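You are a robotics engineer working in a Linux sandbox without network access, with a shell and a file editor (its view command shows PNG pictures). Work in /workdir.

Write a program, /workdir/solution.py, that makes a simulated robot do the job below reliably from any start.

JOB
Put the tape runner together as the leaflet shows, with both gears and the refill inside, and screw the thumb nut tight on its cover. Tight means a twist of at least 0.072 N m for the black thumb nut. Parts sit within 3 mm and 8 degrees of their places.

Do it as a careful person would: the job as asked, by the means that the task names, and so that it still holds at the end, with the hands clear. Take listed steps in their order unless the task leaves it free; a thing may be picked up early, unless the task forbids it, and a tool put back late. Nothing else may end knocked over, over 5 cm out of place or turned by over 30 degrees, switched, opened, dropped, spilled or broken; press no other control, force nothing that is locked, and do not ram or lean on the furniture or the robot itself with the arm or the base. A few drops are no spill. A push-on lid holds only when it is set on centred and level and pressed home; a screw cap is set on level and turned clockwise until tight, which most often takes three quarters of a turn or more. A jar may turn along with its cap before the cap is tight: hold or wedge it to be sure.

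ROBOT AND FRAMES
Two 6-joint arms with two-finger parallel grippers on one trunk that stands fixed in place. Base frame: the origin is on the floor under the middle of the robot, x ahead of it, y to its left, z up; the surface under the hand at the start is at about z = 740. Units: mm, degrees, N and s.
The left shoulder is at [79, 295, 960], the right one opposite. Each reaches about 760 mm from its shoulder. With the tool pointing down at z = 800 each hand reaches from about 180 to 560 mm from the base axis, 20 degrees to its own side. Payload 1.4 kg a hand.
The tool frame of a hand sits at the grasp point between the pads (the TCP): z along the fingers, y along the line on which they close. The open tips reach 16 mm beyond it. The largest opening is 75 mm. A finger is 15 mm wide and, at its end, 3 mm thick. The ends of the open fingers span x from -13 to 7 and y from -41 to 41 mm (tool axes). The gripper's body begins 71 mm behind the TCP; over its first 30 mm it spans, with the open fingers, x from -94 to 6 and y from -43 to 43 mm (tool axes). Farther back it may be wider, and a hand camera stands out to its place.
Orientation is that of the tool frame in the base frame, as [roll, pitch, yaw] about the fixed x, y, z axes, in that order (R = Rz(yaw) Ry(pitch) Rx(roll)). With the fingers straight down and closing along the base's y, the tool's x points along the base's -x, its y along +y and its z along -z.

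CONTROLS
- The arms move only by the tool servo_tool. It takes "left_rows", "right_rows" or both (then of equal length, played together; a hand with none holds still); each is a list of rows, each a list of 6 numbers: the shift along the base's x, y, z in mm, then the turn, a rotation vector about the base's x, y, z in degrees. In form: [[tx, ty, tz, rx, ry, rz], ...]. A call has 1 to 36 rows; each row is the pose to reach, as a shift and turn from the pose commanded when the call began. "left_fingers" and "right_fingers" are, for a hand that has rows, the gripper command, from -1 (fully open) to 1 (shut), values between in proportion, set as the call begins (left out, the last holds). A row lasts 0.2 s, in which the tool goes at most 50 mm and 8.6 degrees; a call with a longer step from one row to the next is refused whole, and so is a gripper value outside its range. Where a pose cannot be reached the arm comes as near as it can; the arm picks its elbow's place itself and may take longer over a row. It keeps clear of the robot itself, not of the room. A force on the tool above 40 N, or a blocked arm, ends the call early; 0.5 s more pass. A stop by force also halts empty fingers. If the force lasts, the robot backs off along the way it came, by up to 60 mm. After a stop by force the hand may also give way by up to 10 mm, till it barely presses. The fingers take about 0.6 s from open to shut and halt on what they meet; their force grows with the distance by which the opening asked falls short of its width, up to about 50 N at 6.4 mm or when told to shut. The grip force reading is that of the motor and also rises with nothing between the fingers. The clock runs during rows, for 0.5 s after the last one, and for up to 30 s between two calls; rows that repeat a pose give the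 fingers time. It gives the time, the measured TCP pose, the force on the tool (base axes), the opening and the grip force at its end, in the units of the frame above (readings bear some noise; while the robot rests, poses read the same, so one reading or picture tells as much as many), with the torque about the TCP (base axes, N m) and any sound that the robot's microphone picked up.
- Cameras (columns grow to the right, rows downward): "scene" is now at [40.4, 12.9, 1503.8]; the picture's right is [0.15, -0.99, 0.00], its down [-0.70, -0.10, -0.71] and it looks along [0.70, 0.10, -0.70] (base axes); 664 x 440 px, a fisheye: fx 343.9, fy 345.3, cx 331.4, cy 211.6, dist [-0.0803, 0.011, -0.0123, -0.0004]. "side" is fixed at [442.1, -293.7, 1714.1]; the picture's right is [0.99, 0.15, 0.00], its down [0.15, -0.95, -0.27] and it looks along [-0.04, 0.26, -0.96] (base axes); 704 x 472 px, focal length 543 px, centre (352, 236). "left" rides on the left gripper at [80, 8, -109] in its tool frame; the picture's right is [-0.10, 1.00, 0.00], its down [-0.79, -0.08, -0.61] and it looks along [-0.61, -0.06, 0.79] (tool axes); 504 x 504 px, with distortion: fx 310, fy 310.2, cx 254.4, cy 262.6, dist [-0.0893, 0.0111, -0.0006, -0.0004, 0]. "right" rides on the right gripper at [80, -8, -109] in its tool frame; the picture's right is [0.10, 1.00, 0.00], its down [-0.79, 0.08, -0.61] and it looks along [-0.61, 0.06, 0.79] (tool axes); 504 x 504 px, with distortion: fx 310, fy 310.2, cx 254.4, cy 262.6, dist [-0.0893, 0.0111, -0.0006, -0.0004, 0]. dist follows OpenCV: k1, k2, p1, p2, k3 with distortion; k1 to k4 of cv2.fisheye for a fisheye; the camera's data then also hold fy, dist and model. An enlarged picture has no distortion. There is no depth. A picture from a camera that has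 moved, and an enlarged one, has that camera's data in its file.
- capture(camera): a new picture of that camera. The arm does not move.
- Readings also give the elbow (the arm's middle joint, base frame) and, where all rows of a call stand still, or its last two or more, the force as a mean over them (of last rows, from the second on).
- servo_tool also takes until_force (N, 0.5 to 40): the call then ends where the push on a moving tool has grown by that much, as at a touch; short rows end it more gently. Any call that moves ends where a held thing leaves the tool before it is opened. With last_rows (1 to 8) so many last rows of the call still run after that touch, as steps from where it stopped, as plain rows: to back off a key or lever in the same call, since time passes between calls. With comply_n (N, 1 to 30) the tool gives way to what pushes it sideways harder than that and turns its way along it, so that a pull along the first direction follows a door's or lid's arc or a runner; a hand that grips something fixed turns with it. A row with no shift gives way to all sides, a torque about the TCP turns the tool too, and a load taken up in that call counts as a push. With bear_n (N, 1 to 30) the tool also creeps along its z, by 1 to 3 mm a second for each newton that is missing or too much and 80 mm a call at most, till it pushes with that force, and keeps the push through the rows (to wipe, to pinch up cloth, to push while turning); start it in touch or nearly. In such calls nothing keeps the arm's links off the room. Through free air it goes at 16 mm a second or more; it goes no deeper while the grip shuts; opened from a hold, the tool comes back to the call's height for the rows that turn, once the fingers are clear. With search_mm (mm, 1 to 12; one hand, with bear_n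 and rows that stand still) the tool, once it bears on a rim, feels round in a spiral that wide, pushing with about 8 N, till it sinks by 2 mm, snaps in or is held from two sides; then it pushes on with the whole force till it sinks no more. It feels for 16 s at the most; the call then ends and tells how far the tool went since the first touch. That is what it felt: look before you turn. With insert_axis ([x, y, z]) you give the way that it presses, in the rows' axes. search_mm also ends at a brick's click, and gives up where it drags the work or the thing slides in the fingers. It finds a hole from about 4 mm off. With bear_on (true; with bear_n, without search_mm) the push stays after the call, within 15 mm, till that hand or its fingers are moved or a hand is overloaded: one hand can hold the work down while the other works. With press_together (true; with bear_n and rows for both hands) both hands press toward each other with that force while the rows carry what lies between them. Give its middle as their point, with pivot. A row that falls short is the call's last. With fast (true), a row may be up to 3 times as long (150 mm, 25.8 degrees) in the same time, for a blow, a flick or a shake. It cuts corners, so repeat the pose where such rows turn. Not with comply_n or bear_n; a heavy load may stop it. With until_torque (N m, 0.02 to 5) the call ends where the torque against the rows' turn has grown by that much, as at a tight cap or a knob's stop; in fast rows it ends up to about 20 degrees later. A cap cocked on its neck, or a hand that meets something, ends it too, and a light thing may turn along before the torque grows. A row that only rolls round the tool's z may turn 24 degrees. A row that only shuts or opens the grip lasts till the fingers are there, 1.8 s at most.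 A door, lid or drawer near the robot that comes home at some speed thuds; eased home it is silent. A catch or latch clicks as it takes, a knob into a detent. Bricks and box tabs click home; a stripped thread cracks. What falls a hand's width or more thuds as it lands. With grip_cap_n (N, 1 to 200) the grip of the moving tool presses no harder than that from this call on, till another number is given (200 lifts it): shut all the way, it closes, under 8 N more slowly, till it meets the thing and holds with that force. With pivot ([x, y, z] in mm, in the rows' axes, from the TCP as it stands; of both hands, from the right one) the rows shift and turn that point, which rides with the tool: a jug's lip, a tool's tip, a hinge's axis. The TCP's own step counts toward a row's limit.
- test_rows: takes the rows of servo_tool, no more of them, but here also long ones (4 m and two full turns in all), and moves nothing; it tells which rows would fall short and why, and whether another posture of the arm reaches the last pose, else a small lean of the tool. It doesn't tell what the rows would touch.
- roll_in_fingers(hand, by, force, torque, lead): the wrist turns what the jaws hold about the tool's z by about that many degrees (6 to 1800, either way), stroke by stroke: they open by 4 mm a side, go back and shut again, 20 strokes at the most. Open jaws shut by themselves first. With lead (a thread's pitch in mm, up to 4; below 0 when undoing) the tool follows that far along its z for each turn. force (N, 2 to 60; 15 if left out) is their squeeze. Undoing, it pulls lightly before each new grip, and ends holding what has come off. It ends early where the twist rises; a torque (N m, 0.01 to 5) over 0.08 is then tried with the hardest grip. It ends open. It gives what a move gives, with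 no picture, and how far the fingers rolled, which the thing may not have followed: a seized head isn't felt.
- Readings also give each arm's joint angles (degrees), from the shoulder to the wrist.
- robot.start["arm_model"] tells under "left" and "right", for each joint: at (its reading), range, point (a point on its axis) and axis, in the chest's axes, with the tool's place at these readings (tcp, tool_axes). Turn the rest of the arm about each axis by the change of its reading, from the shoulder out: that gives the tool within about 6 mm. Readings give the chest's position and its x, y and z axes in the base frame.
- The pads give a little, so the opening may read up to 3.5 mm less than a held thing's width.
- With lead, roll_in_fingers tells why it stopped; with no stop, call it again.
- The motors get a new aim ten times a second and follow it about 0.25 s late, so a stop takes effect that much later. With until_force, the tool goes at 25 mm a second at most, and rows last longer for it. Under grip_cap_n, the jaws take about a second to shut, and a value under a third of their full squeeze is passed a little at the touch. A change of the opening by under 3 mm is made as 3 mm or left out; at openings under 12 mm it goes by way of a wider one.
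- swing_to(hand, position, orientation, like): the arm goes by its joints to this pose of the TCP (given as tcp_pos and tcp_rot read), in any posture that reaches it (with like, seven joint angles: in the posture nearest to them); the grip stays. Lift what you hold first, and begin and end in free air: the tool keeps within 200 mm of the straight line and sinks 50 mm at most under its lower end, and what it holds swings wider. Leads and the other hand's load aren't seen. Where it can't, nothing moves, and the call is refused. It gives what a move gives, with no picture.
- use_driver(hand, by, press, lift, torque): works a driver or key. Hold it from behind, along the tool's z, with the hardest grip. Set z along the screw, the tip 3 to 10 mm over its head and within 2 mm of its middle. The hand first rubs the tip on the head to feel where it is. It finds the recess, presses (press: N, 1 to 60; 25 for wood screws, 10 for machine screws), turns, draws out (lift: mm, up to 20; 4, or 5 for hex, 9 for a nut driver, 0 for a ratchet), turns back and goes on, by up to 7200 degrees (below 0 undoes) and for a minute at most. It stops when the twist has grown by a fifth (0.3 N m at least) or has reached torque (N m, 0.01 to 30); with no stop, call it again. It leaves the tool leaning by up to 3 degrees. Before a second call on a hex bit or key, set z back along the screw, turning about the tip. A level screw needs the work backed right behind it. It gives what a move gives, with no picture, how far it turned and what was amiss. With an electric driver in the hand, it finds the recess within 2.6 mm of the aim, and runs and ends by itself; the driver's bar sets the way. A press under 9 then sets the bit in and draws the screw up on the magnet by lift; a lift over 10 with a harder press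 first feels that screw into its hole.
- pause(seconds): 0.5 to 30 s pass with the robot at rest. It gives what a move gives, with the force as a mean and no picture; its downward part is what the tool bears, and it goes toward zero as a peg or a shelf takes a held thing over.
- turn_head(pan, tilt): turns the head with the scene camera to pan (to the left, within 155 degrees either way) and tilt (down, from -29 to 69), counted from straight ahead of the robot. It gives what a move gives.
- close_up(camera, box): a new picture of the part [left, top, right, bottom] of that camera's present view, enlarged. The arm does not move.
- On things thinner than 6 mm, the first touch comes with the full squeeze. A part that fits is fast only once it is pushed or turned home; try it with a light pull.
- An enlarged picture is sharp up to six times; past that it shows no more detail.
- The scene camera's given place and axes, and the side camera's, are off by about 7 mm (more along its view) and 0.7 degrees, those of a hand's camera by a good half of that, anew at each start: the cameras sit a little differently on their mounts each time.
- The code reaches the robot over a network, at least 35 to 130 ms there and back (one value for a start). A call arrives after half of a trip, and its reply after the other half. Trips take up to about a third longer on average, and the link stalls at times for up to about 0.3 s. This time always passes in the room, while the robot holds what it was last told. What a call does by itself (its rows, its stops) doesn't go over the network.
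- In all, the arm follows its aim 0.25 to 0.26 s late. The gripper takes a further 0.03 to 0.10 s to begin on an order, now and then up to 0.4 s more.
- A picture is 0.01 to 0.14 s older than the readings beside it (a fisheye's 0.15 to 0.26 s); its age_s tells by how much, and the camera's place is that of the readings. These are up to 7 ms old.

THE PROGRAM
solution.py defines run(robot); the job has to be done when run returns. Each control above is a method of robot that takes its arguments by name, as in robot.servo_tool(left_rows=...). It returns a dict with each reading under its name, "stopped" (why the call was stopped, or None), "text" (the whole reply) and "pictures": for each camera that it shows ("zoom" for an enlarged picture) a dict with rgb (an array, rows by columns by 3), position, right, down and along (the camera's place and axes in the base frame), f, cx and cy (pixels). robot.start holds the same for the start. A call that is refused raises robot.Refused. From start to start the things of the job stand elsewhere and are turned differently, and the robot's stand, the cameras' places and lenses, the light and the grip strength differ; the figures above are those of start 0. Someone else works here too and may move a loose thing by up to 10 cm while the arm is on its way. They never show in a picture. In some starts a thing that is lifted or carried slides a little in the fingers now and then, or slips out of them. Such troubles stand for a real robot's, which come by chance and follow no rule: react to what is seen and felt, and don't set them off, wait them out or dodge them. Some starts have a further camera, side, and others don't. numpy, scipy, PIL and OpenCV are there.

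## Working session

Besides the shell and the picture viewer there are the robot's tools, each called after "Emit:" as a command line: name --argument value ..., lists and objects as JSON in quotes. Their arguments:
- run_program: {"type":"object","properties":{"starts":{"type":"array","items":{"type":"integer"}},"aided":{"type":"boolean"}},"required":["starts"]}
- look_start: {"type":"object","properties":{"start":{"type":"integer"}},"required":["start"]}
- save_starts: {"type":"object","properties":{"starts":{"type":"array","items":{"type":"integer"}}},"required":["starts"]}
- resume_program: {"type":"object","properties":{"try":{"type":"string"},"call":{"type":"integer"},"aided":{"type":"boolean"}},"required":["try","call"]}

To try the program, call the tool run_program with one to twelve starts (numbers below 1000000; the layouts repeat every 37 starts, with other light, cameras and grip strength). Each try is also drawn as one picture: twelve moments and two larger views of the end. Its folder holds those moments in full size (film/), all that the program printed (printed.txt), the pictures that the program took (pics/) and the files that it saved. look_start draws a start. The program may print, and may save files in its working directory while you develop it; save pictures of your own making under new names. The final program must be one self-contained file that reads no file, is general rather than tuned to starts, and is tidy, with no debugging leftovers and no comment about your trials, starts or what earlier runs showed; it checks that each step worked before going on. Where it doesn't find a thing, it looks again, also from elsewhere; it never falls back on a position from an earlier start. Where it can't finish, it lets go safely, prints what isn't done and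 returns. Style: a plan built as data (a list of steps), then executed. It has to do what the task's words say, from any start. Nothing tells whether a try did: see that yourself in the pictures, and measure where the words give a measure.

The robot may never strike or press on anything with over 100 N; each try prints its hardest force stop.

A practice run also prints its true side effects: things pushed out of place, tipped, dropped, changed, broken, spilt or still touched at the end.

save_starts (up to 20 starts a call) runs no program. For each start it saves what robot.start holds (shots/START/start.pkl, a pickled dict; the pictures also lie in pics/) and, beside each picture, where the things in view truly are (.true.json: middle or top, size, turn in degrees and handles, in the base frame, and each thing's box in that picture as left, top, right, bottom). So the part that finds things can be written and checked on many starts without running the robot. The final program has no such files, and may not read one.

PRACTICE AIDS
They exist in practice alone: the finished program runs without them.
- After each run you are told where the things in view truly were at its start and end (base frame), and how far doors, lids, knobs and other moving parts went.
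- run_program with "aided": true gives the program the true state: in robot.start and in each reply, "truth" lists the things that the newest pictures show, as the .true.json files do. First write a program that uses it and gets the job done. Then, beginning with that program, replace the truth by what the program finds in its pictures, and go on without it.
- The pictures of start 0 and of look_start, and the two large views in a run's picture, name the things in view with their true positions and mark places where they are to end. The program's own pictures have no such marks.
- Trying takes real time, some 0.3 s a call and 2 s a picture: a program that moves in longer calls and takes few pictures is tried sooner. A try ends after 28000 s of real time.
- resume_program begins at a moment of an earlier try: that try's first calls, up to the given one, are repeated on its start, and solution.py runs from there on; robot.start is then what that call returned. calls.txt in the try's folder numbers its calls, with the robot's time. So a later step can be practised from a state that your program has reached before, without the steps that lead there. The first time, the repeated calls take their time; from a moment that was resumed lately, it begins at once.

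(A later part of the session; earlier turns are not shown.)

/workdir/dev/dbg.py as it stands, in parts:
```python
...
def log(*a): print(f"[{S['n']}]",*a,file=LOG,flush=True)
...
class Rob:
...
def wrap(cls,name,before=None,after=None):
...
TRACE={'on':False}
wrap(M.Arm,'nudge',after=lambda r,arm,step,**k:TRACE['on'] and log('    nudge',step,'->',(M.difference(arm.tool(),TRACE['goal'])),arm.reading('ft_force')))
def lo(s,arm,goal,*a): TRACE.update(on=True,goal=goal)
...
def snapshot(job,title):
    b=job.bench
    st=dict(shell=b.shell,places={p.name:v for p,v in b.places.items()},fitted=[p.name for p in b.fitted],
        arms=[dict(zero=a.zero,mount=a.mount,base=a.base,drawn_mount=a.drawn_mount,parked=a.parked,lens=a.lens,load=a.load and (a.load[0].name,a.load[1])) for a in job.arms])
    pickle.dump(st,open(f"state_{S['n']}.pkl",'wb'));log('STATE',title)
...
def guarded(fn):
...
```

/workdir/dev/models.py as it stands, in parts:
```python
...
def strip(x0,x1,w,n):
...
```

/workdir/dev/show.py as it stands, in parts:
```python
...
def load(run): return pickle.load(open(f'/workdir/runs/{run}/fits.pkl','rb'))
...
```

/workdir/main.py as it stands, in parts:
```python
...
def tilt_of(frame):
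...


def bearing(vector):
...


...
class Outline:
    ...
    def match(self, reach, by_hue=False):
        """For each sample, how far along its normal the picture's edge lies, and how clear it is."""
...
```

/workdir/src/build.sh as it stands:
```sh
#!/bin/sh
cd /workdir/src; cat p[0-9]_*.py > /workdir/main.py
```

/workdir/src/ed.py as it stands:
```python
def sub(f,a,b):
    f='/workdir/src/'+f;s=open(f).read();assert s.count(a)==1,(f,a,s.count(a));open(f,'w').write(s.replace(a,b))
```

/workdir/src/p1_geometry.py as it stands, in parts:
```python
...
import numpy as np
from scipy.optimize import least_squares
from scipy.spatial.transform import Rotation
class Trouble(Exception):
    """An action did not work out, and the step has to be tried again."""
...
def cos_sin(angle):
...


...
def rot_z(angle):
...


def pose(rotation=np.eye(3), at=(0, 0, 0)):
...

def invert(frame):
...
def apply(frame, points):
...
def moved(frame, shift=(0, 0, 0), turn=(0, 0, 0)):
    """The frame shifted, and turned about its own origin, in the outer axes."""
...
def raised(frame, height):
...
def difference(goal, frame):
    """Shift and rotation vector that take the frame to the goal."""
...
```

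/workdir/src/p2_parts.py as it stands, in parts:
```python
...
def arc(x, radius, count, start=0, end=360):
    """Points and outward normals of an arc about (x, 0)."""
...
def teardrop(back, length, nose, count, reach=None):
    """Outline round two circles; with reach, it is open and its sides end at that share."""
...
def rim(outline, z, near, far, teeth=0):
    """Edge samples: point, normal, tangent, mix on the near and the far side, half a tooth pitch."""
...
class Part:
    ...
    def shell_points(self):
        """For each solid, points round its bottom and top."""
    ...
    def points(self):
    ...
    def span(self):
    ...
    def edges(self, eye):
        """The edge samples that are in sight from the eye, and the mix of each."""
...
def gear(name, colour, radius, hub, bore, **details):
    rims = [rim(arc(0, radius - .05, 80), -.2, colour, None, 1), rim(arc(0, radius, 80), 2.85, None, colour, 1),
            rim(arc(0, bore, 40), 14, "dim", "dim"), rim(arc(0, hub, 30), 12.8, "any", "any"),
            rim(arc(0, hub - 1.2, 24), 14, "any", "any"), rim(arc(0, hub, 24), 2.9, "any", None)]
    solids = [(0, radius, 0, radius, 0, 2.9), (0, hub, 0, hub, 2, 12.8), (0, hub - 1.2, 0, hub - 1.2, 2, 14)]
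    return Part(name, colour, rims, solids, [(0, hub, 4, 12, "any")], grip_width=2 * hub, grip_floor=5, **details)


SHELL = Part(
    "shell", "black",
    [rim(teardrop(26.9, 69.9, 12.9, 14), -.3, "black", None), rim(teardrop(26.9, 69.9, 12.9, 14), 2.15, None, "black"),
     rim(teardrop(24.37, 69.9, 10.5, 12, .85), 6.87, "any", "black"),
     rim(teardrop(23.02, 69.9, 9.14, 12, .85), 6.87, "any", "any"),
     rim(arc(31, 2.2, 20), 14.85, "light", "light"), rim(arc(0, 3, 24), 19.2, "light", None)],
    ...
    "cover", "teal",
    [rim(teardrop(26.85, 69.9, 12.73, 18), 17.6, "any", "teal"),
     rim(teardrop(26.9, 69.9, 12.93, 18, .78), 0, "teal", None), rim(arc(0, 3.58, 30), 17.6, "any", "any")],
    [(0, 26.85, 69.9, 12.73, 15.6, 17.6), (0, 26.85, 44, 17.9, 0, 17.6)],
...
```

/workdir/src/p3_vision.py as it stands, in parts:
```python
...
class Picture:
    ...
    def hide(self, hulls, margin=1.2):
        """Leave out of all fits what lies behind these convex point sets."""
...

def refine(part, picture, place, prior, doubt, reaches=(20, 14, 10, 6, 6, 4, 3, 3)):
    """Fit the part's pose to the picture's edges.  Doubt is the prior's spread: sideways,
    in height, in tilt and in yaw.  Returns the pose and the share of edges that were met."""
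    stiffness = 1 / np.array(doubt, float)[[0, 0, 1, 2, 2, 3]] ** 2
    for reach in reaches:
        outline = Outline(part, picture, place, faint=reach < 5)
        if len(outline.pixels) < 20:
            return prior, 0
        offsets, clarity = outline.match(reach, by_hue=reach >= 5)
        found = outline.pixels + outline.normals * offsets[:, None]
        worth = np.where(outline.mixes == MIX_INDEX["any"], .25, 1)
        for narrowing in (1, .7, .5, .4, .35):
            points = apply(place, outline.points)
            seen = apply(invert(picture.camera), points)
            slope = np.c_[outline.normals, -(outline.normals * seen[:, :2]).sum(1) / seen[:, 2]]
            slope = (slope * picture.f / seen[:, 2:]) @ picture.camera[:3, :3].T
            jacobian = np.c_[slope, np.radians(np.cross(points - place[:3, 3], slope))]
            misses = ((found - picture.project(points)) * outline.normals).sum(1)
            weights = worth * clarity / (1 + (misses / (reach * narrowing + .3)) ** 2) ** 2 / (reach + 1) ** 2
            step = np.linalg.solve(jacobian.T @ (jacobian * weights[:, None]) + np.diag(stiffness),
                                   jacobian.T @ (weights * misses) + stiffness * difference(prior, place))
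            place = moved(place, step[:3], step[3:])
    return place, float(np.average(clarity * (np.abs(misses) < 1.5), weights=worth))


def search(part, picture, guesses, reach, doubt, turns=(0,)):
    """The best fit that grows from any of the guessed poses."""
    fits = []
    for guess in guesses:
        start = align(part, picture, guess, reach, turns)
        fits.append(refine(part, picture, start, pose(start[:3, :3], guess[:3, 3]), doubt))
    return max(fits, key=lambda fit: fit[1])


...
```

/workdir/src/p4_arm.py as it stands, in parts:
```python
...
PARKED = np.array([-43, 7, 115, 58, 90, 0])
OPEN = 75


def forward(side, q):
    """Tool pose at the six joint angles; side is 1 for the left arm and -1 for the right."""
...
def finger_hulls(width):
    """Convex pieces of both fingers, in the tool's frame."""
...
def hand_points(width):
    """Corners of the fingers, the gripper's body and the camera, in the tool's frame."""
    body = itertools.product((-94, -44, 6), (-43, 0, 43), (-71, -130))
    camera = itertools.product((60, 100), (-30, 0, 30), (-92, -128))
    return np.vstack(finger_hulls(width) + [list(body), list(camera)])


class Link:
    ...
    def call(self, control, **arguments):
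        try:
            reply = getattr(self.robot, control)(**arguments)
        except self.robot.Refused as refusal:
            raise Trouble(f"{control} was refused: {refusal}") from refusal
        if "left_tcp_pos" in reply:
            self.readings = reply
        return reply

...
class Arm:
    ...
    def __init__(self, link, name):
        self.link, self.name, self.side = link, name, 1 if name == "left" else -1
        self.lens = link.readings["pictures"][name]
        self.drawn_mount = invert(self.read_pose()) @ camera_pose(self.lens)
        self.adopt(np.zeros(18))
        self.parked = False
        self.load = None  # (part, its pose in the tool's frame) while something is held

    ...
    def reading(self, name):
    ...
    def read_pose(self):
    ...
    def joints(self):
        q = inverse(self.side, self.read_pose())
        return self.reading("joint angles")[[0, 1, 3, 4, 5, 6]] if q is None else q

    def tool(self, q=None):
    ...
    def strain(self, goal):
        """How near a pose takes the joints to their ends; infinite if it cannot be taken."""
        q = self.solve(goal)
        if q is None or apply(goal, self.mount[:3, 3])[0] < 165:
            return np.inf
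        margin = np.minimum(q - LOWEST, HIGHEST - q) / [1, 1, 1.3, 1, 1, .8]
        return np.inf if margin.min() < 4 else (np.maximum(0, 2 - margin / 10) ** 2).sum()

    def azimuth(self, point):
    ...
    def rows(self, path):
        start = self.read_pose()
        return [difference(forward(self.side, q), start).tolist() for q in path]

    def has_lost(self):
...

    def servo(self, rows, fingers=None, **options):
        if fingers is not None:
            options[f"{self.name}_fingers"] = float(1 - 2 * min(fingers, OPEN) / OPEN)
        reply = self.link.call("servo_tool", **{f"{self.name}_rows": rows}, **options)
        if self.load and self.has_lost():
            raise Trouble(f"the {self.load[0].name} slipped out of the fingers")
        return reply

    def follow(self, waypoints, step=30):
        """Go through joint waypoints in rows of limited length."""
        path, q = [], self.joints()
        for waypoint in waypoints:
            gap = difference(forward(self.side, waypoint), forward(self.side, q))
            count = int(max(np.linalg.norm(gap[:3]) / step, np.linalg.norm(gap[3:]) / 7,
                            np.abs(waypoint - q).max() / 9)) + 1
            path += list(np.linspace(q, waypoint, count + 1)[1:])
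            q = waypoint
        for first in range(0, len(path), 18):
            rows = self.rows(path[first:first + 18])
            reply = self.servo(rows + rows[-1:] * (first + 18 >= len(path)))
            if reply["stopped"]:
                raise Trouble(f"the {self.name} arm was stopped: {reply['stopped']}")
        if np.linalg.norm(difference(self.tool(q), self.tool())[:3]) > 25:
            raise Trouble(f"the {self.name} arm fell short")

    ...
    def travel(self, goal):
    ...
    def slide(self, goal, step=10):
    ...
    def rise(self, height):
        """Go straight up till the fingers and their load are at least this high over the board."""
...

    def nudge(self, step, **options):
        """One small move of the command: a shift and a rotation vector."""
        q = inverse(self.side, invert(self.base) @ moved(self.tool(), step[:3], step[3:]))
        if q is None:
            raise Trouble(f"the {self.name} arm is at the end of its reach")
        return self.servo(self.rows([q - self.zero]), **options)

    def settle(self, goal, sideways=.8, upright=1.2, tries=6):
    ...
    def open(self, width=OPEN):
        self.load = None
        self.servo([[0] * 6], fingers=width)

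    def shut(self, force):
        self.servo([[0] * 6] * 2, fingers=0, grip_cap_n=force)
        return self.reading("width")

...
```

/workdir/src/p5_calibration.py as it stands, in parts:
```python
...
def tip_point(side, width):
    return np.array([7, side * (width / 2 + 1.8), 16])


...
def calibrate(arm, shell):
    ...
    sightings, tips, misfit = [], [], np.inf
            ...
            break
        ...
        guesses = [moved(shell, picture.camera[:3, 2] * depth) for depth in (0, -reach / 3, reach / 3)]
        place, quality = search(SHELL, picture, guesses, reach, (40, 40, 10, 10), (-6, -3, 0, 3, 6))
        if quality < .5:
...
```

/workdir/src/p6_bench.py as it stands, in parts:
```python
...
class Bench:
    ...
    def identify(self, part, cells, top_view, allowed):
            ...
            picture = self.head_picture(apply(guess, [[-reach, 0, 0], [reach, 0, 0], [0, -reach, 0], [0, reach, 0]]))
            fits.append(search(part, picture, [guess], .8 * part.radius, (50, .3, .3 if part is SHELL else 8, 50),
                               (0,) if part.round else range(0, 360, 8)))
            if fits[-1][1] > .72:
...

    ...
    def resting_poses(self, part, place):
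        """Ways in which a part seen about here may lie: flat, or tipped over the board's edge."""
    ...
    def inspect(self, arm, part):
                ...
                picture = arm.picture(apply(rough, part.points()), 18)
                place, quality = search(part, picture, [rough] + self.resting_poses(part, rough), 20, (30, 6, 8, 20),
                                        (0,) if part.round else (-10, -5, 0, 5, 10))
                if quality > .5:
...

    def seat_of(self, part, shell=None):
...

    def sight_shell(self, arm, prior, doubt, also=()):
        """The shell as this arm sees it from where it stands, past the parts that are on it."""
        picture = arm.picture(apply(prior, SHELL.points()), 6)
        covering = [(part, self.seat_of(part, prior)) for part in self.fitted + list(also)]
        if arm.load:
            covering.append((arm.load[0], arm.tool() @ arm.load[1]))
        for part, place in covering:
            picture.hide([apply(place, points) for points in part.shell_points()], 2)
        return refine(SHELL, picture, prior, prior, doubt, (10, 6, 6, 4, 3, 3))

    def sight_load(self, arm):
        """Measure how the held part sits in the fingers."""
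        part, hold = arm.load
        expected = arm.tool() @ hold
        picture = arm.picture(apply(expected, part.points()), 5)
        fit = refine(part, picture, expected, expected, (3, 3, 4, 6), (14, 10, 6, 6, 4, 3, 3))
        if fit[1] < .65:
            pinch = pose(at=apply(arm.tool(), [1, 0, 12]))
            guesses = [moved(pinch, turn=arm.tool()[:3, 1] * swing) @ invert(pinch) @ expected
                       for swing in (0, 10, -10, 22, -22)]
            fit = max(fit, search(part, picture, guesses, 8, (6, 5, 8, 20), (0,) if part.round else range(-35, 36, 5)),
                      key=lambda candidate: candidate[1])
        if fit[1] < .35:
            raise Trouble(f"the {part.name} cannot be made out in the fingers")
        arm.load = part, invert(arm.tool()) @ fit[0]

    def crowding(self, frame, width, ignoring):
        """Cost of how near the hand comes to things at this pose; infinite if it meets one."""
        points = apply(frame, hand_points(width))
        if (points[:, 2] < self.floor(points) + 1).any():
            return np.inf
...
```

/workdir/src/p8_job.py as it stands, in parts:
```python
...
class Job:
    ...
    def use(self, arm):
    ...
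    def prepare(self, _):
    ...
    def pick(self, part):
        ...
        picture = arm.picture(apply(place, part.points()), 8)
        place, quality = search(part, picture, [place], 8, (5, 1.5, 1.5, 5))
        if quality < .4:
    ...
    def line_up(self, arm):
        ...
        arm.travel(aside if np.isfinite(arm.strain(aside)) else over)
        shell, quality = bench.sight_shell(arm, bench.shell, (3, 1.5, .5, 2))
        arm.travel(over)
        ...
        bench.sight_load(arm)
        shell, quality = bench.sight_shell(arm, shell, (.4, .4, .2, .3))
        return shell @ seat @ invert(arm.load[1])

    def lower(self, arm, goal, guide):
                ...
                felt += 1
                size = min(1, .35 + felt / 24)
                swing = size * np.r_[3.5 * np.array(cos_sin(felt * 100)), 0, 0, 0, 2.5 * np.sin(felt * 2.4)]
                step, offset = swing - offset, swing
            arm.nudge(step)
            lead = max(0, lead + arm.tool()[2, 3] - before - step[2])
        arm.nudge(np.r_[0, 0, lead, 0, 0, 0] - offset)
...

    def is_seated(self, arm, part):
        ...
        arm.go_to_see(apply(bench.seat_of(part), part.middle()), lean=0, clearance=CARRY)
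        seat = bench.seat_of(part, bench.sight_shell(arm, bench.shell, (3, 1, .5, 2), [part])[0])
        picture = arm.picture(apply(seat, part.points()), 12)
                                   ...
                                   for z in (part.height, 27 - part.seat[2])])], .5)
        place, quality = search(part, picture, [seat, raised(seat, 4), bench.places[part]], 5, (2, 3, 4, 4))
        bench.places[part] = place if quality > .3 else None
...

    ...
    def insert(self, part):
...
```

```bash
cd /workdir/src; python3 - <<'E'
from ed import sub
sub('p4_arm.py','''OPEN = 75
''','''PLAY = np.array([.125, .03, 0, .03, .06, 0])  # by how much each link trails its motor
OPEN = 75
''')
sub('p4_arm.py','''        self.parked = False
        self.load = None''','''        self.slack = np.zeros(6)
        self.parked = False
        self.load = None''')
sub('p4_arm.py','''        return self.reading("joint angles")[[0, 1, 3, 4, 5, 6]] if q is None else q
''','''        return (self.reading("joint angles")[[0, 1, 3, 4, 5, 6]] if q is None else q) + self.slack
''')
sub('p4_arm.py','''        start = self.read_pose()
        return [''','''        start = forward(self.side, self.joints())
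        return [''')
s=open('p4_arm.py').read()
a=s.index('    def servo(self');b=s.index('    def follow(')
s=s[:a]+'''    def servo(self, path, fingers=None, **options):
        """Play rows that go through these joint angles, keeping track of the joints' play."""
        if fingers is not None:
            options[f"{self.name}_fingers"] = float(1 - 2 * min(fingers, OPEN) / OPEN)
        links = self.joints()
        reply = self.link.call("servo_tool", **{f"{self.name}_rows": self.rows(path)}, **options)
        motors = self.joints() - self.slack
        for q in path:
            links = np.where(np.abs(q - motors) > 1.2, q, links)
        self.slack = np.clip(links - motors, -PLAY, PLAY)
        if self.load and self.has_lost():
            raise Trouble(f"the {self.load[0].name} slipped out of the fingers")
        return reply

'''+s[b:]
open('p4_arm.py','w').write(s)
sub('p4_arm.py','''            rows = self.rows(path[first:first + 18])
            reply = self.servo(rows + rows[-1:] * (first + 18 >= len(path)))
''','''            reply = self.servo(path[first:first + 18] + path[-1:] * (first + 18 >= len(path)))
''')
sub('p4_arm.py','''    def nudge(self, step, **options):
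        """One small move of the command: a shift and a rotation vector."""''','''    def nudge(self, step, rows=1):
        """One small move of the command: a shift and a rotation vector."""''')
sub('p4_arm.py','''        return self.servo(self.rows([q - self.zero]), **options)
''','''        return self.servo(list(np.linspace(self.joints(), q - self.zero, rows + 1)[1:]))
''')
sub('p4_arm.py','''        self.servo([[0] * 6], fingers=width)
''','''        self.servo([self.joints()], fingers=width)
''')
sub('p4_arm.py','''        self.servo([[0] * 6] * 2, fingers=0, grip_cap_n=force)
''','''        if self.servo([self.joints()] * 2, fingers=0, grip_cap_n=force)["stopped"]:
            raise Trouble("the fingers caught on something as they shut")
''')
sub('p3_vision.py','''def refine(part, picture, place, prior, doubt, reaches=(20, 14, 10, 6, 6, 4, 3, 3)):
    """Fit the part's pose to the picture's edges.  Doubt is the prior's spread: sideways,
    in height, in tilt and in yaw.  Returns the pose and the share of edges that were met."""
    stiffness = 1 / np.array(doubt, float)[[0, 0, 1, 2, 2, 3]] ** 2
''','''def trust(shift, turn, axes=np.eye(3)):
    """Weights of a prior pose that is unsure by this much along and about the given axes."""
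    return block_diag(*(axes / np.square(spread) @ axes.T for spread in (shift, turn)))


def refine(part, picture, place, prior, stiffness, reaches=(20, 14, 10, 6, 6, 4, 3, 3)):
    """Fit the part's pose to the picture's edges; returns it with the share of edges that were met."""
''')
sub('p3_vision.py',"+ np.diag(stiffness),","+ stiffness,")
sub('p3_vision.py',"stiffness * difference(prior, place)","stiffness @ difference(prior, place)")
sub('p3_vision.py',"guesses, reach, doubt, turns","guesses, reach, stiffness, turns")
sub('p3_vision.py',"guess[:3, 3]), doubt))","guess[:3, 3]), stiffness))")
sub('p1_geometry.py',"from scipy.optimize","from scipy.linalg import block_diag\nfrom scipy.optimize")
sub('p5_calibration.py',"(40, 40, 10, 10)","trust(40, 10)")
sub('p6_bench.py','''            fits.append(search(part, picture, [guess], .8 * part.radius, (50, .3, .3 if part is SHELL else 8, 50),
''','''            tilt = .3 if part is SHELL else 8
            fits.append(search(part, picture, [guess], .8 * part.radius, trust((50, 50, .3), (tilt, tilt, 50)),
''')
sub('p6_bench.py','''self.resting_poses(part, rough), 20, (30, 6, 8, 20),
                                        (0,) if''','''self.resting_poses(part, rough), 20,
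                                        trust((30, 30, 5), (6, 6, 20)), (0,) if''')
s=open('p6_bench.py').read()
a=s.index('    def sight_shell');b=s.index('    def crowding')
s=s[:a]+'''    def sight_shell(self, arm, prior, doubt, also=()):
        """The shell as this arm sees it from where it stands, past the parts that are on it."""
        picture = arm.picture(apply(prior, SHELL.points()), 6)
        covering = [(part, self.seat_of(part, prior)) for part in self.fitted + list(also)]
        if arm.load:
            covering.append((arm.load[0], arm.tool() @ arm.load[1]))
        for part, place in covering:
            picture.hide([apply(place, points) for points in part.shell_points()], 2)
        place, quality = refine(SHELL, picture, prior, prior, trust((doubt, doubt, .5), (.3, .3, doubt / 2)),
                                (14, 10, 6, 6, 4, 3, 3))
        return place if quality > .4 else prior

    def sight_load(self, arm):
        """Measure how the held part sits in the fingers, which keep it square to their line."""
        part, hold = arm.load
        expected, line = arm.tool() @ hold, arm.tool()[:3, 1]
        axes = np.column_stack([np.cross(line, expected[:3, 2]), line, expected[:3, 2]])
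        picture = arm.picture(apply(expected, part.points()), 8)
        fit = refine(part, picture, expected, expected, trust((2, .8, 1.2), (.5, 2.5, 5), axes), (14, 10, 6, 6, 4, 3, 3))
        if fit[1] < .7:
            pinch = pose(at=apply(arm.tool(), [1, 0, 12]))
            guesses = [moved(pinch, turn=line * swing) @ invert(pinch) @ expected for swing in (0, 10, -10, 22, -22)]
            slid = search(part, picture, guesses, 8, trust((5, 1.5, 4), (.8, 8, 20), axes),
                          (0,) if part.round else range(-35, 36, 5))
            fit = slid if slid[1] > fit[1] + .04 else fit
        if fit[1] < .35:
            raise Trouble(f"the {part.name} cannot be made out in the fingers")
        arm.load = part, invert(arm.tool()) @ fit[0]

'''+s[b:]
open('p6_bench.py','w').write(s)
sub('p8_job.py',"8, (5, 1.5, 1.5, 5))","8, trust((5, 5, 1.5), (1.5, 1.5, 5)))")
sub('p8_job.py',"shell, quality = bench.sight_shell(arm, bench.shell, (3, 1.5, .5, 2))","shell = bench.sight_shell(arm, bench.shell, 3)")
sub('p8_job.py','''        shell, quality = bench.sight_shell(arm, shell, (.4, .4, .2, .3))
        return shell @''','''        return bench.sight_shell(arm, shell, 1) @''')
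sub('p8_job.py',"(3, 1, .5, 2), [part])[0])","3, [part]))")
sub('p8_job.py',"5, (2, 3, 4, 4))","5, trust((2, 2, 3), 4))")
sub('p8_job.py','''                size = min(1, .35 + felt / 24)
                swing = size * np.r_[3.5 * np.array(cos_sin(felt * 100)), 0, 0, 0, 2.5 * np.sin(felt * 2.4)]
                step, offset = swing - offset, swing
            arm.nudge(step)
''','''                swing = min(1, .5 + felt / 16) * np.r_[4 * np.array(cos_sin(felt * 160)), 0, 0, 0, 2 * np.sin(felt * 2)]
                step, offset = swing - offset + gap * [.25, .25, 0, .25, .25, .25], swing
            arm.nudge(step, 1 if step[2] else 3)
''')
sub('p2_parts.py',"grip_floor=5,","grip_floor=6,")
sub('p2_parts.py','''    [rim(teardrop(26.85, 69.9, 12.73, 18), 17.6, "any", "teal"),
''','''    [rim(teardrop(26.85, 69.9, 12.73, 18), 17.6, "any", "teal"), rim(arc(69.9, 12.73, 30, -78, 78), 15.6, "teal", None),
''')
E
./build.sh; cd ..; sed -i 's/lambda r,arm,step,\*\*k:TRACE/lambda r,arm,step,*a,**k:TRACE/; s/drawn_mount=a.drawn_mount,/drawn_mount=a.drawn_mount,slack=a.slack,/' dev/dbg.py
cat > solution.py <<'E'
import sys; sys.path.insert(0,'/workdir/dev')
from dbg import *
import re
def go(robot):
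    job=M.Job(Rob(robot));job.prepare(M.SHELL);b=job.bench;snapshot(job,'cal')
    for arm in job.arms[::-1]:
        job.use(arm);best=None
        for x in range(-160,161,40):
            for y in range(-90,91,30):
                p=M.apply(b.shell,(*(M.BOARD_MIDDLE+[x,y]),0));f=M.pose(M.rot_z(arm.azimuth(p))@M.DOWN,p+[0,0,16])
                d=min(np.hypot(*(P[:2,3]-p[:2]))-pt.span() for pt,P in list(b.places.items())+[(M.SHELL,b.shell)])
                c=arm.strain(f)+np.hypot(x,y)/100+(d<10)*99
                if best is None or c<best[0]: best=c,f
        f=best[1];arm.travel(M.raised(f,45));arm.open(20);arm.slide(M.raised(f,8));zs=[]
        for k in range(6): arm.nudge(np.array([0,0,-3,0,0,0.]));zs.append(M.apply(arm.tool(),M.hand_points(20))[:,2].min()-749)
        log('TOUCH',arm.name,np.array(zs),arm.reading('ft_force'),'mount',arm.mount[:3,3]-arm.drawn_mount[:3,3])
        arm.nudge(np.array([0,0,10,0,0,0.]));arm.rise(50);arm.open()
    if robot.start['left_tcp_pos'][0]>0:
        for z in (772,815):
          for h in (-170,-150,-120,-90,-60,-30,0,30):
            fr=[M.pose(M.rot_z(h)@M.DOWN,(x,50,z)) for x in range(300,130,-5)]
            r=robot.test_rows(left_rows=[M.difference(f,arm.read_pose()).tolist() for f in fr])['text']
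            m=re.search(r'\(row (\d+): ([^;]*)',r)
            if m: f=fr[int(m[1])-1];log('BODY',z,h,f[0,3],m[2][-20:],'minx',M.apply(f,M.hand_points(75))[:,0].min().round())
def run(robot): guarded(lambda:go(robot))
E
```

```text
(no output)
```

Emit:
run_program --starts '[53,45,39,49]'

```text
start 53: the program ran to its end; ended at 109 s after 111 calls; force stops 0; side effects: none; picture: runs/018_start53/film.png
truly, at the start (base frame, mm): large red gear middle [306.0, 28.0, 756.0], turned -20.0 degrees; small blue gear middle [223.0, -104.0, 756.0], turned 63.0 degrees; tape refill middle [394.0, 209.0, 754.0], turned 153.0 degrees; teal runner cover middle [457.0, -55.0, 758.0], turned 98.0 degrees; black thumb nut middle [263.0, 130.0, 754.0], turned -49.0 degrees; runner parts board middle [345.0, 80.0, 747.0], turned -90.0 degrees; grey runner shell middle [380.0, 76.0, 762.0], turned -90.0 degrees; tape runner leaflet middle [651.0, 34.0, 873.0], turned -92.0 degrees; foam sticker f middle [490.0, -423.0, 754.0], turned -90.0 degrees
truly, at the end (base frame, mm): large red gear middle [293.0, 81.0, 756.0], turned -16.0 degrees; small blue gear middle [223.0, -104.0, 756.0], turned 63.0 degrees; tape refill middle [394.0, 209.0, 754.0], turned 153.0 degrees; teal runner cover middle [457.0, -55.0, 758.0], turned 98.0 degrees; black thumb nut middle [263.0, 130.0, 754.0], turned -49.0 degrees; runner parts board middle [345.0, 80.0, 747.0], turned -90.0 degrees; grey runner shell middle [380.0, 76.0, 762.0], turned -90.0 degrees; red foam heart middle [487.0, -489.0, 754.0], turned -90.0 degrees; foam sticker f middle [490.0, -423.0, 754.0], turned -90.0 degrees; foam sticker o middle [490.0, -555.0, 754.0], turned -90.0 degrees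; foam sticker c middle [568.0, -489.0, 754.0], turned -90.0 degrees; foam sticker p middle [568.0, -423.0, 754.0], turned -90.0 degrees; foam sticker n middle [568.0, -555.0, 754.0], turned -90.0 degrees; tape runner leaflet middle [651.0, 34.0, 873.0], turned -92.0 degrees; foam sticker r middle [646.0, -423.0, 754.0], turned -90.0 degrees; foam sticker u middle [646.0, -489.0, 754.0], turned -90.0 degrees

start 45: the program ran to its end; ended at 115 s after 106 calls; force stops 0; side effects: none; picture: runs/018_start45/film.png
truly, at the start (base frame, mm): large red gear middle [260.0, -14.0, 756.0], turned 30.0 degrees; small blue gear middle [229.0, -134.0, 756.0], turned -73.0 degrees; tape refill middle [437.0, 314.0, 754.0], turned -15.0 degrees; teal runner cover middle [459.0, -43.0, 758.0], turned -4.0 degrees; black thumb nut middle [306.0, 131.0, 754.0], turned 25.0 degrees; runner parts board middle [345.0, 80.0, 747.0], turned -90.0 degrees; grey runner shell middle [380.0, 76.0, 762.0], turned -90.0 degrees; tape runner leaflet middle [656.0, 148.0, 873.0], turned -90.0 degrees; foam sticker f middle [490.0, -423.0, 754.0], turned -90.0 degrees
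truly, at the end (base frame, mm): large red gear middle [260.0, -14.0, 756.0], turned 30.0 degrees; small blue gear middle [229.0, -134.0, 756.0], turned -73.0 degrees; tape refill middle [437.0, 314.0, 754.0], turned -15.0 degrees; teal runner cover middle [459.0, -43.0, 758.0], turned -4.0 degrees; black thumb nut middle [306.0, 131.0, 754.0], turned 25.0 degrees; runner parts board middle [345.0, 80.0, 747.0], turned -90.0 degrees; grey runner shell middle [380.0, 76.0, 762.0], turned -90.0 degrees; red foam heart middle [487.0, -489.0, 754.0], turned -90.0 degrees; foam sticker f middle [490.0, -423.0, 754.0], turned -90.0 degrees; foam sticker o middle [490.0, -555.0, 754.0], turned -90.0 degrees; foam sticker c middle [568.0, -489.0, 754.0], turned -90.0 degrees; foam sticker p middle [568.0, -423.0, 754.0], turned -90.0 degrees; tape runner leaflet middle [656.0, 148.0, 873.0], turned -90.0 degrees; foam sticker n middle [568.0, -555.0, 754.0], turned -90.0 degrees; foam sticker r middle [646.0, -423.0, 754.0], turned -90.0 degrees; foam sticker u middle [646.0, -489.0, 754.0], turned -90.0 degrees

start 39: the program ran to its end; ended at 116 s after 110 calls; force stops 0; side effects: none; picture: runs/018_start39/film.png
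truly, at the start (base frame, mm): large red gear middle [361.0, -93.0, 756.0], turned -50.0 degrees; small blue gear middle [241.0, -42.0, 747.0], turned -9.0 degrees; tape refill middle [494.0, 204.0, 754.0], turned 169.0 degrees; teal runner cover middle [517.0, -174.0, 758.0], turned -59.0 degrees; black thumb nut middle [309.0, 18.0, 754.0], turned -23.0 degrees; runner parts board middle [395.0, -20.0, 747.0], turned -90.0 degrees; grey runner shell middle [430.0, -24.0, 762.0], turned -90.0 degrees; tape runner leaflet middle [734.0, -8.0, 873.0], turned -104.0 degrees
truly, at the end (base frame, mm): large red gear middle [361.0, -93.0, 756.0], turned -50.0 degrees; small blue gear middle [241.0, -42.0, 747.0], turned -9.0 degrees; tape refill middle [494.0, 204.0, 754.0], turned 169.0 degrees; teal runner cover middle [517.0, -174.0, 758.0], turned -59.0 degrees; black thumb nut middle [309.0, 18.0, 754.0], turned -23.0 degrees; runner parts board middle [395.0, -20.0, 747.0], turned -90.0 degrees; grey runner shell middle [430.0, -24.0, 762.0], turned -90.0 degrees; foam sticker f middle [540.0, -523.0, 754.0], turned -90.0 degrees; red foam heart middle [537.0, -589.0, 754.0], turned -90.0 degrees; foam sticker o middle [540.0, -655.0, 754.0], turned -90.0 degrees; foam sticker p middle [618.0, -523.0, 754.0], turned -90.0 degrees; foam sticker c middle [618.0, -589.0, 754.0], turned -90.0 degrees; tape runner leaflet middle [734.0, -8.0, 873.0], turned -104.0 degrees; foam sticker n middle [618.0, -655.0, 754.0], turned -90.0 degrees

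start 49: the program ran to its end; ended at 111 s after 111 calls; force stops 0; side effects: none; picture: runs/018_start49/film.png
truly, at the start (base frame, mm): large red gear middle [412.0, -50.0, 756.0], turned 179.0 degrees; small blue gear middle [452.0, -300.0, 747.0], turned 23.0 degrees; tape refill middle [499.0, 215.0, 754.0], turned -151.0 degrees; teal runner cover middle [557.0, -253.0, 758.0], turned -74.0 degrees; black thumb nut middle [446.0, -120.0, 754.0], turned -70.0 degrees; runner parts board middle [445.0, -20.0, 747.0], turned -90.0 degrees; grey runner shell middle [480.0, -24.0, 762.0], turned -90.0 degrees
truly, at the end (base frame, mm): large red gear middle [412.0, -50.0, 756.0], turned 179.0 degrees; small blue gear middle [452.0, -300.0, 747.0], turned 23.0 degrees; tape refill middle [499.0, 215.0, 754.0], turned -151.0 degrees; teal runner cover middle [557.0, -253.0, 758.0], turned -74.0 degrees; black thumb nut middle [446.0, -120.0, 754.0], turned -70.0 degrees; runner parts board middle [445.0, -20.0, 747.0], turned -90.0 degrees; grey runner shell middle [480.0, -24.0, 762.0], turned -90.0 degrees; foam sticker f middle [590.0, -523.0, 754.0], turned -90.0 degrees; tape runner leaflet middle [733.0, 91.0, 873.0], turned -95.0 degrees; red foam heart middle [587.0, -589.0, 754.0], turned -90.0 degrees; foam sticker o middle [590.0, -655.0, 754.0], turned -90.0 degrees
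```

```bash
cd /workdir; grep -h "TOUCH\|Error\|TROUBLE" runs/018*/dbg.txt; grep -h BODY runs/018_start53/dbg.txt;  grep -h "n=7\|n=8" runs/018*/dbg.txt | cut -c1-44 | tr '\n' ' '
```

```text
[76] TOUCH right [10.7  8.5  6.3  3.3  0.8  0.5] [-1.7 -2.   3.7] mount [ 6.1 -2.1 -4.3]
[90] TOUCH left [8.2 4.8 2.6 1.  0.9 0.7] [-1.7  0.9  5.4] mount [-2.1 -4.9  6.8]
[72] TOUCH right [10.5  8.   4.8  2.   1.   0.7] [-1.8 -1.5  2.3] mount [ 0.6 -1.8  3.3]
[86] TOUCH left [7.4 5.4 1.7 0.5 0.3 0.5] [-1.3  0.1  4.7] mount [ 0.1  2.1 -4.5]
[77] TOUCH right [12.1  9.3  6.   3.1  0.8  0.6] [-3.6 -2.   3.2] mount [ 6.7  5.4 -1.5]
[91] TOUCH left [7.1 5.1 2.4 1.3 1.4 1.2] [-1.8  1.8  3.9] mount [2.4 1.9 0.1]
[78] TOUCH right [12.1  9.6  6.3  2.1  1.1  0.7] [-1.7 -4.2  2.9] mount [-6.2 -0.2  3.6]
[92] TOUCH left [7.2 4.2 1.2 1.  0.9 0.7] [-0.2 -0.2  7.7] mount [1.8 2.4 4. ]
[95] BODY 772 -170 260.0 eet the robot's body minx 160.0
[95] BODY 772 -150 270.0 eet the robot's body minx 167.0
[95] BODY 772 -120 260.0 eet the robot's body minx 176.0
[95] BODY 772 -90 220.0 eet the robot's body minx 158.0
[95] BODY 772 -60 215.0 eet the robot's body minx 139.0
[95] BODY 772 -30 195.0 eet the robot's body minx 93.0
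[95] BODY 772 0 165.0 eet the robot's body minx 65.0
[95] BODY 772 30 195.0 eet the robot's body minx 93.0
[95] BODY 815 -170 235.0 eet the robot's body minx 135.0
[95] BODY 815 -150 245.0 eet the robot's body minx 142.0
[95] BODY 815 -120 240.0 eet the robot's body minx 156.0
[95] BODY 815 -90 215.0 eet the robot's body minx 154.0
[95] BODY 815 -60 210.0 eet the robot's body minx 134.0
[95] BODY 815 -30 195.0 eet the robot's body minx 93.0
[95] BODY 815 0 165.0 eet the robot's body minx 65.0
[95] BODY 815 30 195.0 eet the robot's body minx 93.0
[38]   cal left n=7 tips=2 misfit 0.40 zero  [67]   cal right n=7 tips=2 misfit 0.50 zero [37]   cal left n=7 tips=2 misfit 0.51 zero  [63]   cal right n=7 tips=2 misfit 0.47 zero [36]   cal left n=7 tips=2 misfit 0.59 zero  [68]   cal right n=7 tips=2 misfit 0.58 zero [42]   cal left n=7 tips=2 misfit 0.37 zero  [69]   cal right n=7 tips=2 misfit 0.63 zero 
```

```bash
cd /workdir/src; python3 - <<'E'
from ed import sub
sub('p5_calibration.py',"width / 2 + 1.8","width / 2 + 2")
sub('p4_arm.py','''        if q is None or apply(goal, self.mount[:3, 3])[0] < 165:
            return np.inf
''','''        if q is None or apply(goal, self.mount[:3, 3])[0] - self.base[0, 3] < 165 \\
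                or apply(forward(self.side, q), GRIPPER_BODY)[:, 0].min() < 178:
            return np.inf
''')
sub('p4_arm.py','''OPEN = 75
''','''OPEN = 75
GRIPPER_BODY = np.array(list(itertools.product((-94, -44, 6), (-43, 0, 43), (-71, -130))))
CAMERA_BODY = np.array(list(itertools.product((60, 100), (-30, 0, 30), (-92, -128))))
''')
sub('p4_arm.py','''    body = itertools.product((-94, -44, 6), (-43, 0, 43), (-71, -130))
    camera = itertools.product((60, 100), (-30, 0, 30), (-92, -128))
    return np.vstack(finger_hulls(width) + [list(body), list(camera)])''','''    return np.vstack(finger_hulls(width) + [GRIPPER_BODY, CAMERA_BODY])''')
sub('p4_arm.py','''        if q is None or apply(goal, self.mount[:3, 3])[0] - self.base[0, 3] < 165 \\
''','''        if q is None or apply(invert(self.base) @ goal, self.mount[:3, 3])[0] < 165 \\
''')
E
./build.sh; cd ..; cat > solution.py <<'E'
import sys; sys.path.insert(0,'/workdir/dev')
from dbg import *
M.ATTEMPTS=3
E
cat > dev/s.py <<'E'
"""s.py pattern: one-line-per-event digest of runs"""
import sys,glob,re
for r in sorted(glob.glob('/workdir/runs/'+sys.argv[1]+'*')):
    out=[];lo=None
    for l in open(r+'/dbg.txt'):
        m=re.match(r'\[(\d+)\]\s*(.*)',l)
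        if not m:
            if 'Error' in l: out.append('!!'+l.strip())
            continue
        n,t=int(m[1]),m[2]
        if t.startswith('STATE'): out.append(f'OK@{n}\n     ')
        elif t.startswith('TROUBLE'): out.append(f'[{n}]!{t[8:]}!')
        elif t.startswith('STOP'): out.append(f'[{n}]STOP({t[5:90]})')
        elif t.startswith('SOUND'): out.append(f'[{n}]{t[6:70]}')
        elif t.startswith('lower ->'): out.append(f'lower{n-lo}{t[9]}')
        elif t.startswith('lower'): lo=n
        elif t.startswith('lay_down'): out.append('laydown')
        elif t.startswith('pick ['): out.append('pick-'+re.search(r"'(\w+)",t)[1])
        elif t.startswith('HOLD'): out.append(t[5:])
        elif t.startswith('shut'): out.append('w'+t[5:])
        elif t.startswith('END'): out.append(f'END {n} {t[4:]}')
    print(r.split('/')[-1],' '.join(out))
E
cat >> dev/dbg.py <<'E'
def _hold(s,force):
    T=s.tool();log('HOLD',f"{s.name[0]}{M.bearing(-T[:,0]):.0f}/{M.tilt_of(T@M.pose(M.DOWN)):.0f}")
wrap(M.Arm,'shut',before=lambda s,force,*a,**k:_hold(s,force))
E
```

```text
(no output)
```

Emit:
run_program --starts '[45,39,49,41]' --aided true

```text
start 45: the program ran to its end; ended at 362 s after 336 calls; force stops 0; side effects: none; picture: runs/019_start45/film.png
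truly, at the start (base frame, mm): large red gear middle [260.0, -14.0, 756.0], turned 30.0 degrees; small blue gear middle [229.0, -134.0, 756.0], turned -73.0 degrees; tape refill middle [437.0, 314.0, 754.0], turned -15.0 degrees; teal runner cover middle [459.0, -43.0, 758.0], turned -4.0 degrees; black thumb nut middle [306.0, 131.0, 754.0], turned 25.0 degrees; runner parts board middle [345.0, 80.0, 747.0], turned -90.0 degrees; grey runner shell middle [380.0, 76.0, 762.0], turned -90.0 degrees; tape runner leaflet middle [656.0, 148.0, 873.0], turned -90.0 degrees; foam sticker f middle [490.0, -423.0, 754.0], turned -90.0 degrees
truly, at the end (base frame, mm): large red gear middle [379.0, 105.0, 758.0], turned -61.0 degrees; small blue gear middle [380.0, 74.0, 758.0], turned -156.0 degrees; tape refill middle [379.0, 69.0, 760.0], turned -90.0 degrees; teal runner cover middle [380.0, 76.0, 760.0], turned -89.0 degrees; black thumb nut middle [306.0, 131.0, 754.0], turned 25.0 degrees; grey runner shell middle [380.0, 77.0, 762.0], turned -90.0 degrees; runner parts board middle [345.0, 80.0, 747.0], turned -90.0 degrees; tape runner leaflet middle [656.0, 148.0, 873.0], turned -90.0 degrees; red foam heart middle [487.0, -489.0, 754.0], turned -90.0 degrees; foam sticker f middle [490.0, -423.0, 754.0], turned -90.0 degrees; foam sticker o middle [490.0, -555.0, 754.0], turned -90.0 degrees; foam sticker c middle [568.0, -489.0, 754.0], turned -90.0 degrees; foam sticker p middle [568.0, -423.0, 754.0], turned -90.0 degrees; foam sticker n middle [568.0, -555.0, 754.0], turned -90.0 degrees; foam sticker r middle [646.0, -423.0, 754.0], turned -90.0 degrees; foam sticker u middle [646.0, -489.0, 754.0], turned -90.0 degrees
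put the blue gear on the short post: the blue gear has been moved
put the cover on: the cover is not in its place
put the cover on: no hand can take the cover where it lies
put the cover on: no hand can take the cover where it lies
Not done: put the cover on

start 39: the program ran to its end; ended at 345 s after 318 calls; force stops 0; side effects: none; picture: runs/019_start39/film.png
truly, at the start (base frame, mm): large red gear middle [361.0, -93.0, 756.0], turned -50.0 degrees; small blue gear middle [241.0, -42.0, 747.0], turned -9.0 degrees; tape refill middle [494.0, 204.0, 754.0], turned 169.0 degrees; teal runner cover middle [517.0, -174.0, 758.0], turned -59.0 degrees; black thumb nut middle [309.0, 18.0, 754.0], turned -23.0 degrees; runner parts board middle [395.0, -20.0, 747.0], turned -90.0 degrees; grey runner shell middle [430.0, -24.0, 762.0], turned -90.0 degrees; tape runner leaflet middle [734.0, -8.0, 873.0], turned -104.0 degrees
truly, at the end (base frame, mm): large red gear middle [429.0, 3.0, 758.0], turned -117.0 degrees; small blue gear middle [430.0, -28.0, 758.0], turned 49.0 degrees; tape refill middle [430.0, -33.0, 760.0], turned -89.0 degrees; teal runner cover middle [430.0, -25.0, 760.0], turned -90.0 degrees; black thumb nut middle [309.0, 18.0, 754.0], turned -23.0 degrees; runner parts board middle [395.0, -20.0, 747.0], turned -90.0 degrees; grey runner shell middle [430.0, -25.0, 762.0], turned -90.0 degrees; tape runner leaflet middle [734.0, -8.0, 873.0], turned -104.0 degrees
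put the blue gear on the short post: the blue gear is not where it was seen

start 49: the program ran to its end; ended at 319 s after 298 calls; force stops 0; side effects: none; picture: runs/019_start49/film.png
truly, at the start (base frame, mm): large red gear middle [412.0, -50.0, 756.0], turned 179.0 degrees; small blue gear middle [452.0, -300.0, 747.0], turned 23.0 degrees; tape refill middle [499.0, 215.0, 754.0], turned -151.0 degrees; teal runner cover middle [557.0, -253.0, 758.0], turned -74.0 degrees; black thumb nut middle [446.0, -120.0, 754.0], turned -70.0 degrees; runner parts board middle [445.0, -20.0, 747.0], turned -90.0 degrees; grey runner shell middle [480.0, -24.0, 762.0], turned -90.0 degrees
truly, at the end (base frame, mm): large red gear middle [479.0, 5.0, 758.0], turned 179.0 degrees; small blue gear middle [479.0, -26.0, 758.0], turned 39.0 degrees; tape refill middle [479.0, -30.0, 760.0], turned -90.0 degrees; teal runner cover middle [479.0, -23.0, 760.0], turned -90.0 degrees; black thumb nut middle [446.0, -120.0, 754.0], turned -70.0 degrees; runner parts board middle [445.0, -20.0, 747.0], turned -90.0 degrees; grey runner shell middle [479.0, -23.0, 762.0], turned -90.0 degrees; tape runner leaflet middle [733.0, 91.0, 873.0], turned -95.0 degrees

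start 41: the program ran to its end; ended at 295 s after 263 calls; force stops 0; side effects: tr cover is still touched; picture: runs/019_start41/film.png
truly, at the start (base frame, mm): large red gear middle [416.0, 164.0, 756.0], turned -86.0 degrees; small blue gear middle [388.0, 13.0, 756.0], turned -145.0 degrees; tape refill middle [556.0, 297.0, 754.0], turned 114.0 degrees; teal runner cover middle [622.0, -13.0, 758.0], turned -110.0 degrees; black thumb nut middle [538.0, -35.0, 754.0], turned 10.0 degrees; runner parts board middle [495.0, 80.0, 747.0], turned -90.0 degrees; grey runner shell middle [530.0, 76.0, 762.0], turned -90.0 degrees; foam sticker f middle [640.0, -423.0, 754.0], turned -90.0 degrees; red foam heart middle [637.0, -489.0, 754.0], turned -90.0 degrees; foam sticker o middle [640.0, -555.0, 754.0], turned -90.0 degrees
truly, at the end (base frame, mm): large red gear middle [530.0, 102.0, 758.0], turned -16.0 degrees; small blue gear middle [530.0, 72.0, 758.0], turned -69.0 degrees; tape refill middle [530.0, 67.0, 760.0], turned -90.0 degrees; teal runner cover middle [619.0, -14.0, 803.0], turned -110.0 degrees; black thumb nut middle [538.0, -35.0, 754.0], turned 10.0 degrees; grey runner shell middle [530.0, 74.0, 762.0], turned -90.0 degrees; runner parts board middle [495.0, 80.0, 747.0], turned -90.0 degrees; tape runner leaflet middle [813.0, 169.0, 873.0], turned -85.0 degrees; foam sticker f middle [640.0, -423.0, 754.0], turned -90.0 degrees; foam sticker p middle [718.0, -423.0, 754.0], turned -90.0 degrees
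put the blue gear on the short post: a pose is beyond the left arm's reach
put the cover on: there is no room to lay the cover down
put the cover on: there is no room to lay the cover down
put the cover on: there is no room to lay the cover down
Not done: put the cover on
```

```bash
cd /workdir; python3 dev/s.py 019
```

```text
019_start39 OK@67
      pick-red l30/0 w13.0 lower17T OK@123
      [129]!the blue gear is not where it was seen! pick-blue r45/14 w11.0 lower18T OK@187
      pick-refill l-11/10 w36.8 laydown pick-refill l-119/0 w36.8 lower17T OK@265
      pick-cover r121/0 w53.5 lower18T OK@318
      END 318 t=320
019_start41 OK@68
      pick-red l1/0 w13.2 lower15T OK@116
      pick-blue l1/0 w10.8 [134]!a pose is beyond the left arm's reach! laydown pick-blue l-91/0 w10.8 lower20T OK@193
      pick-refill l104/0 w36.3 lower17T OK@241
      pick-cover r62/50 w53.5 laydown [263]!there is no room to lay the cover down! laydown [263]!there is no room to lay the cover down! laydown [263]!there is no room to lay the cover down! END 263 t=265
019_start45 OK@62
      pick-red l0/0 w12.6 lower19T OK@117
      pick-blue [125]!the blue gear has been moved! pick-blue l46/0 w10.2 lower12T OK@186
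      pick-refill l-15/0 w36.7 lower16T OK@232
      pick-cover l-3/10 w53.4 lower39F lower13T [324]!the cover is not in its place! pick-cover [329]!no hand can take the cover where it lies! pick-cover [334]!no hand can take the cover where it lies! END 336 t=445
019_start49 OK@68
      pick-red l47/0 w13.1 lower24T OK@128
      pick-blue r11/10 w10.9 lower16T OK@176
      pick-refill l28/0 w36.6 laydown pick-refill l-120/10 w36.6 lower12T OK@249
      pick-cover r105/10 w53.4 lower16T OK@298
      END 298 t=287
```

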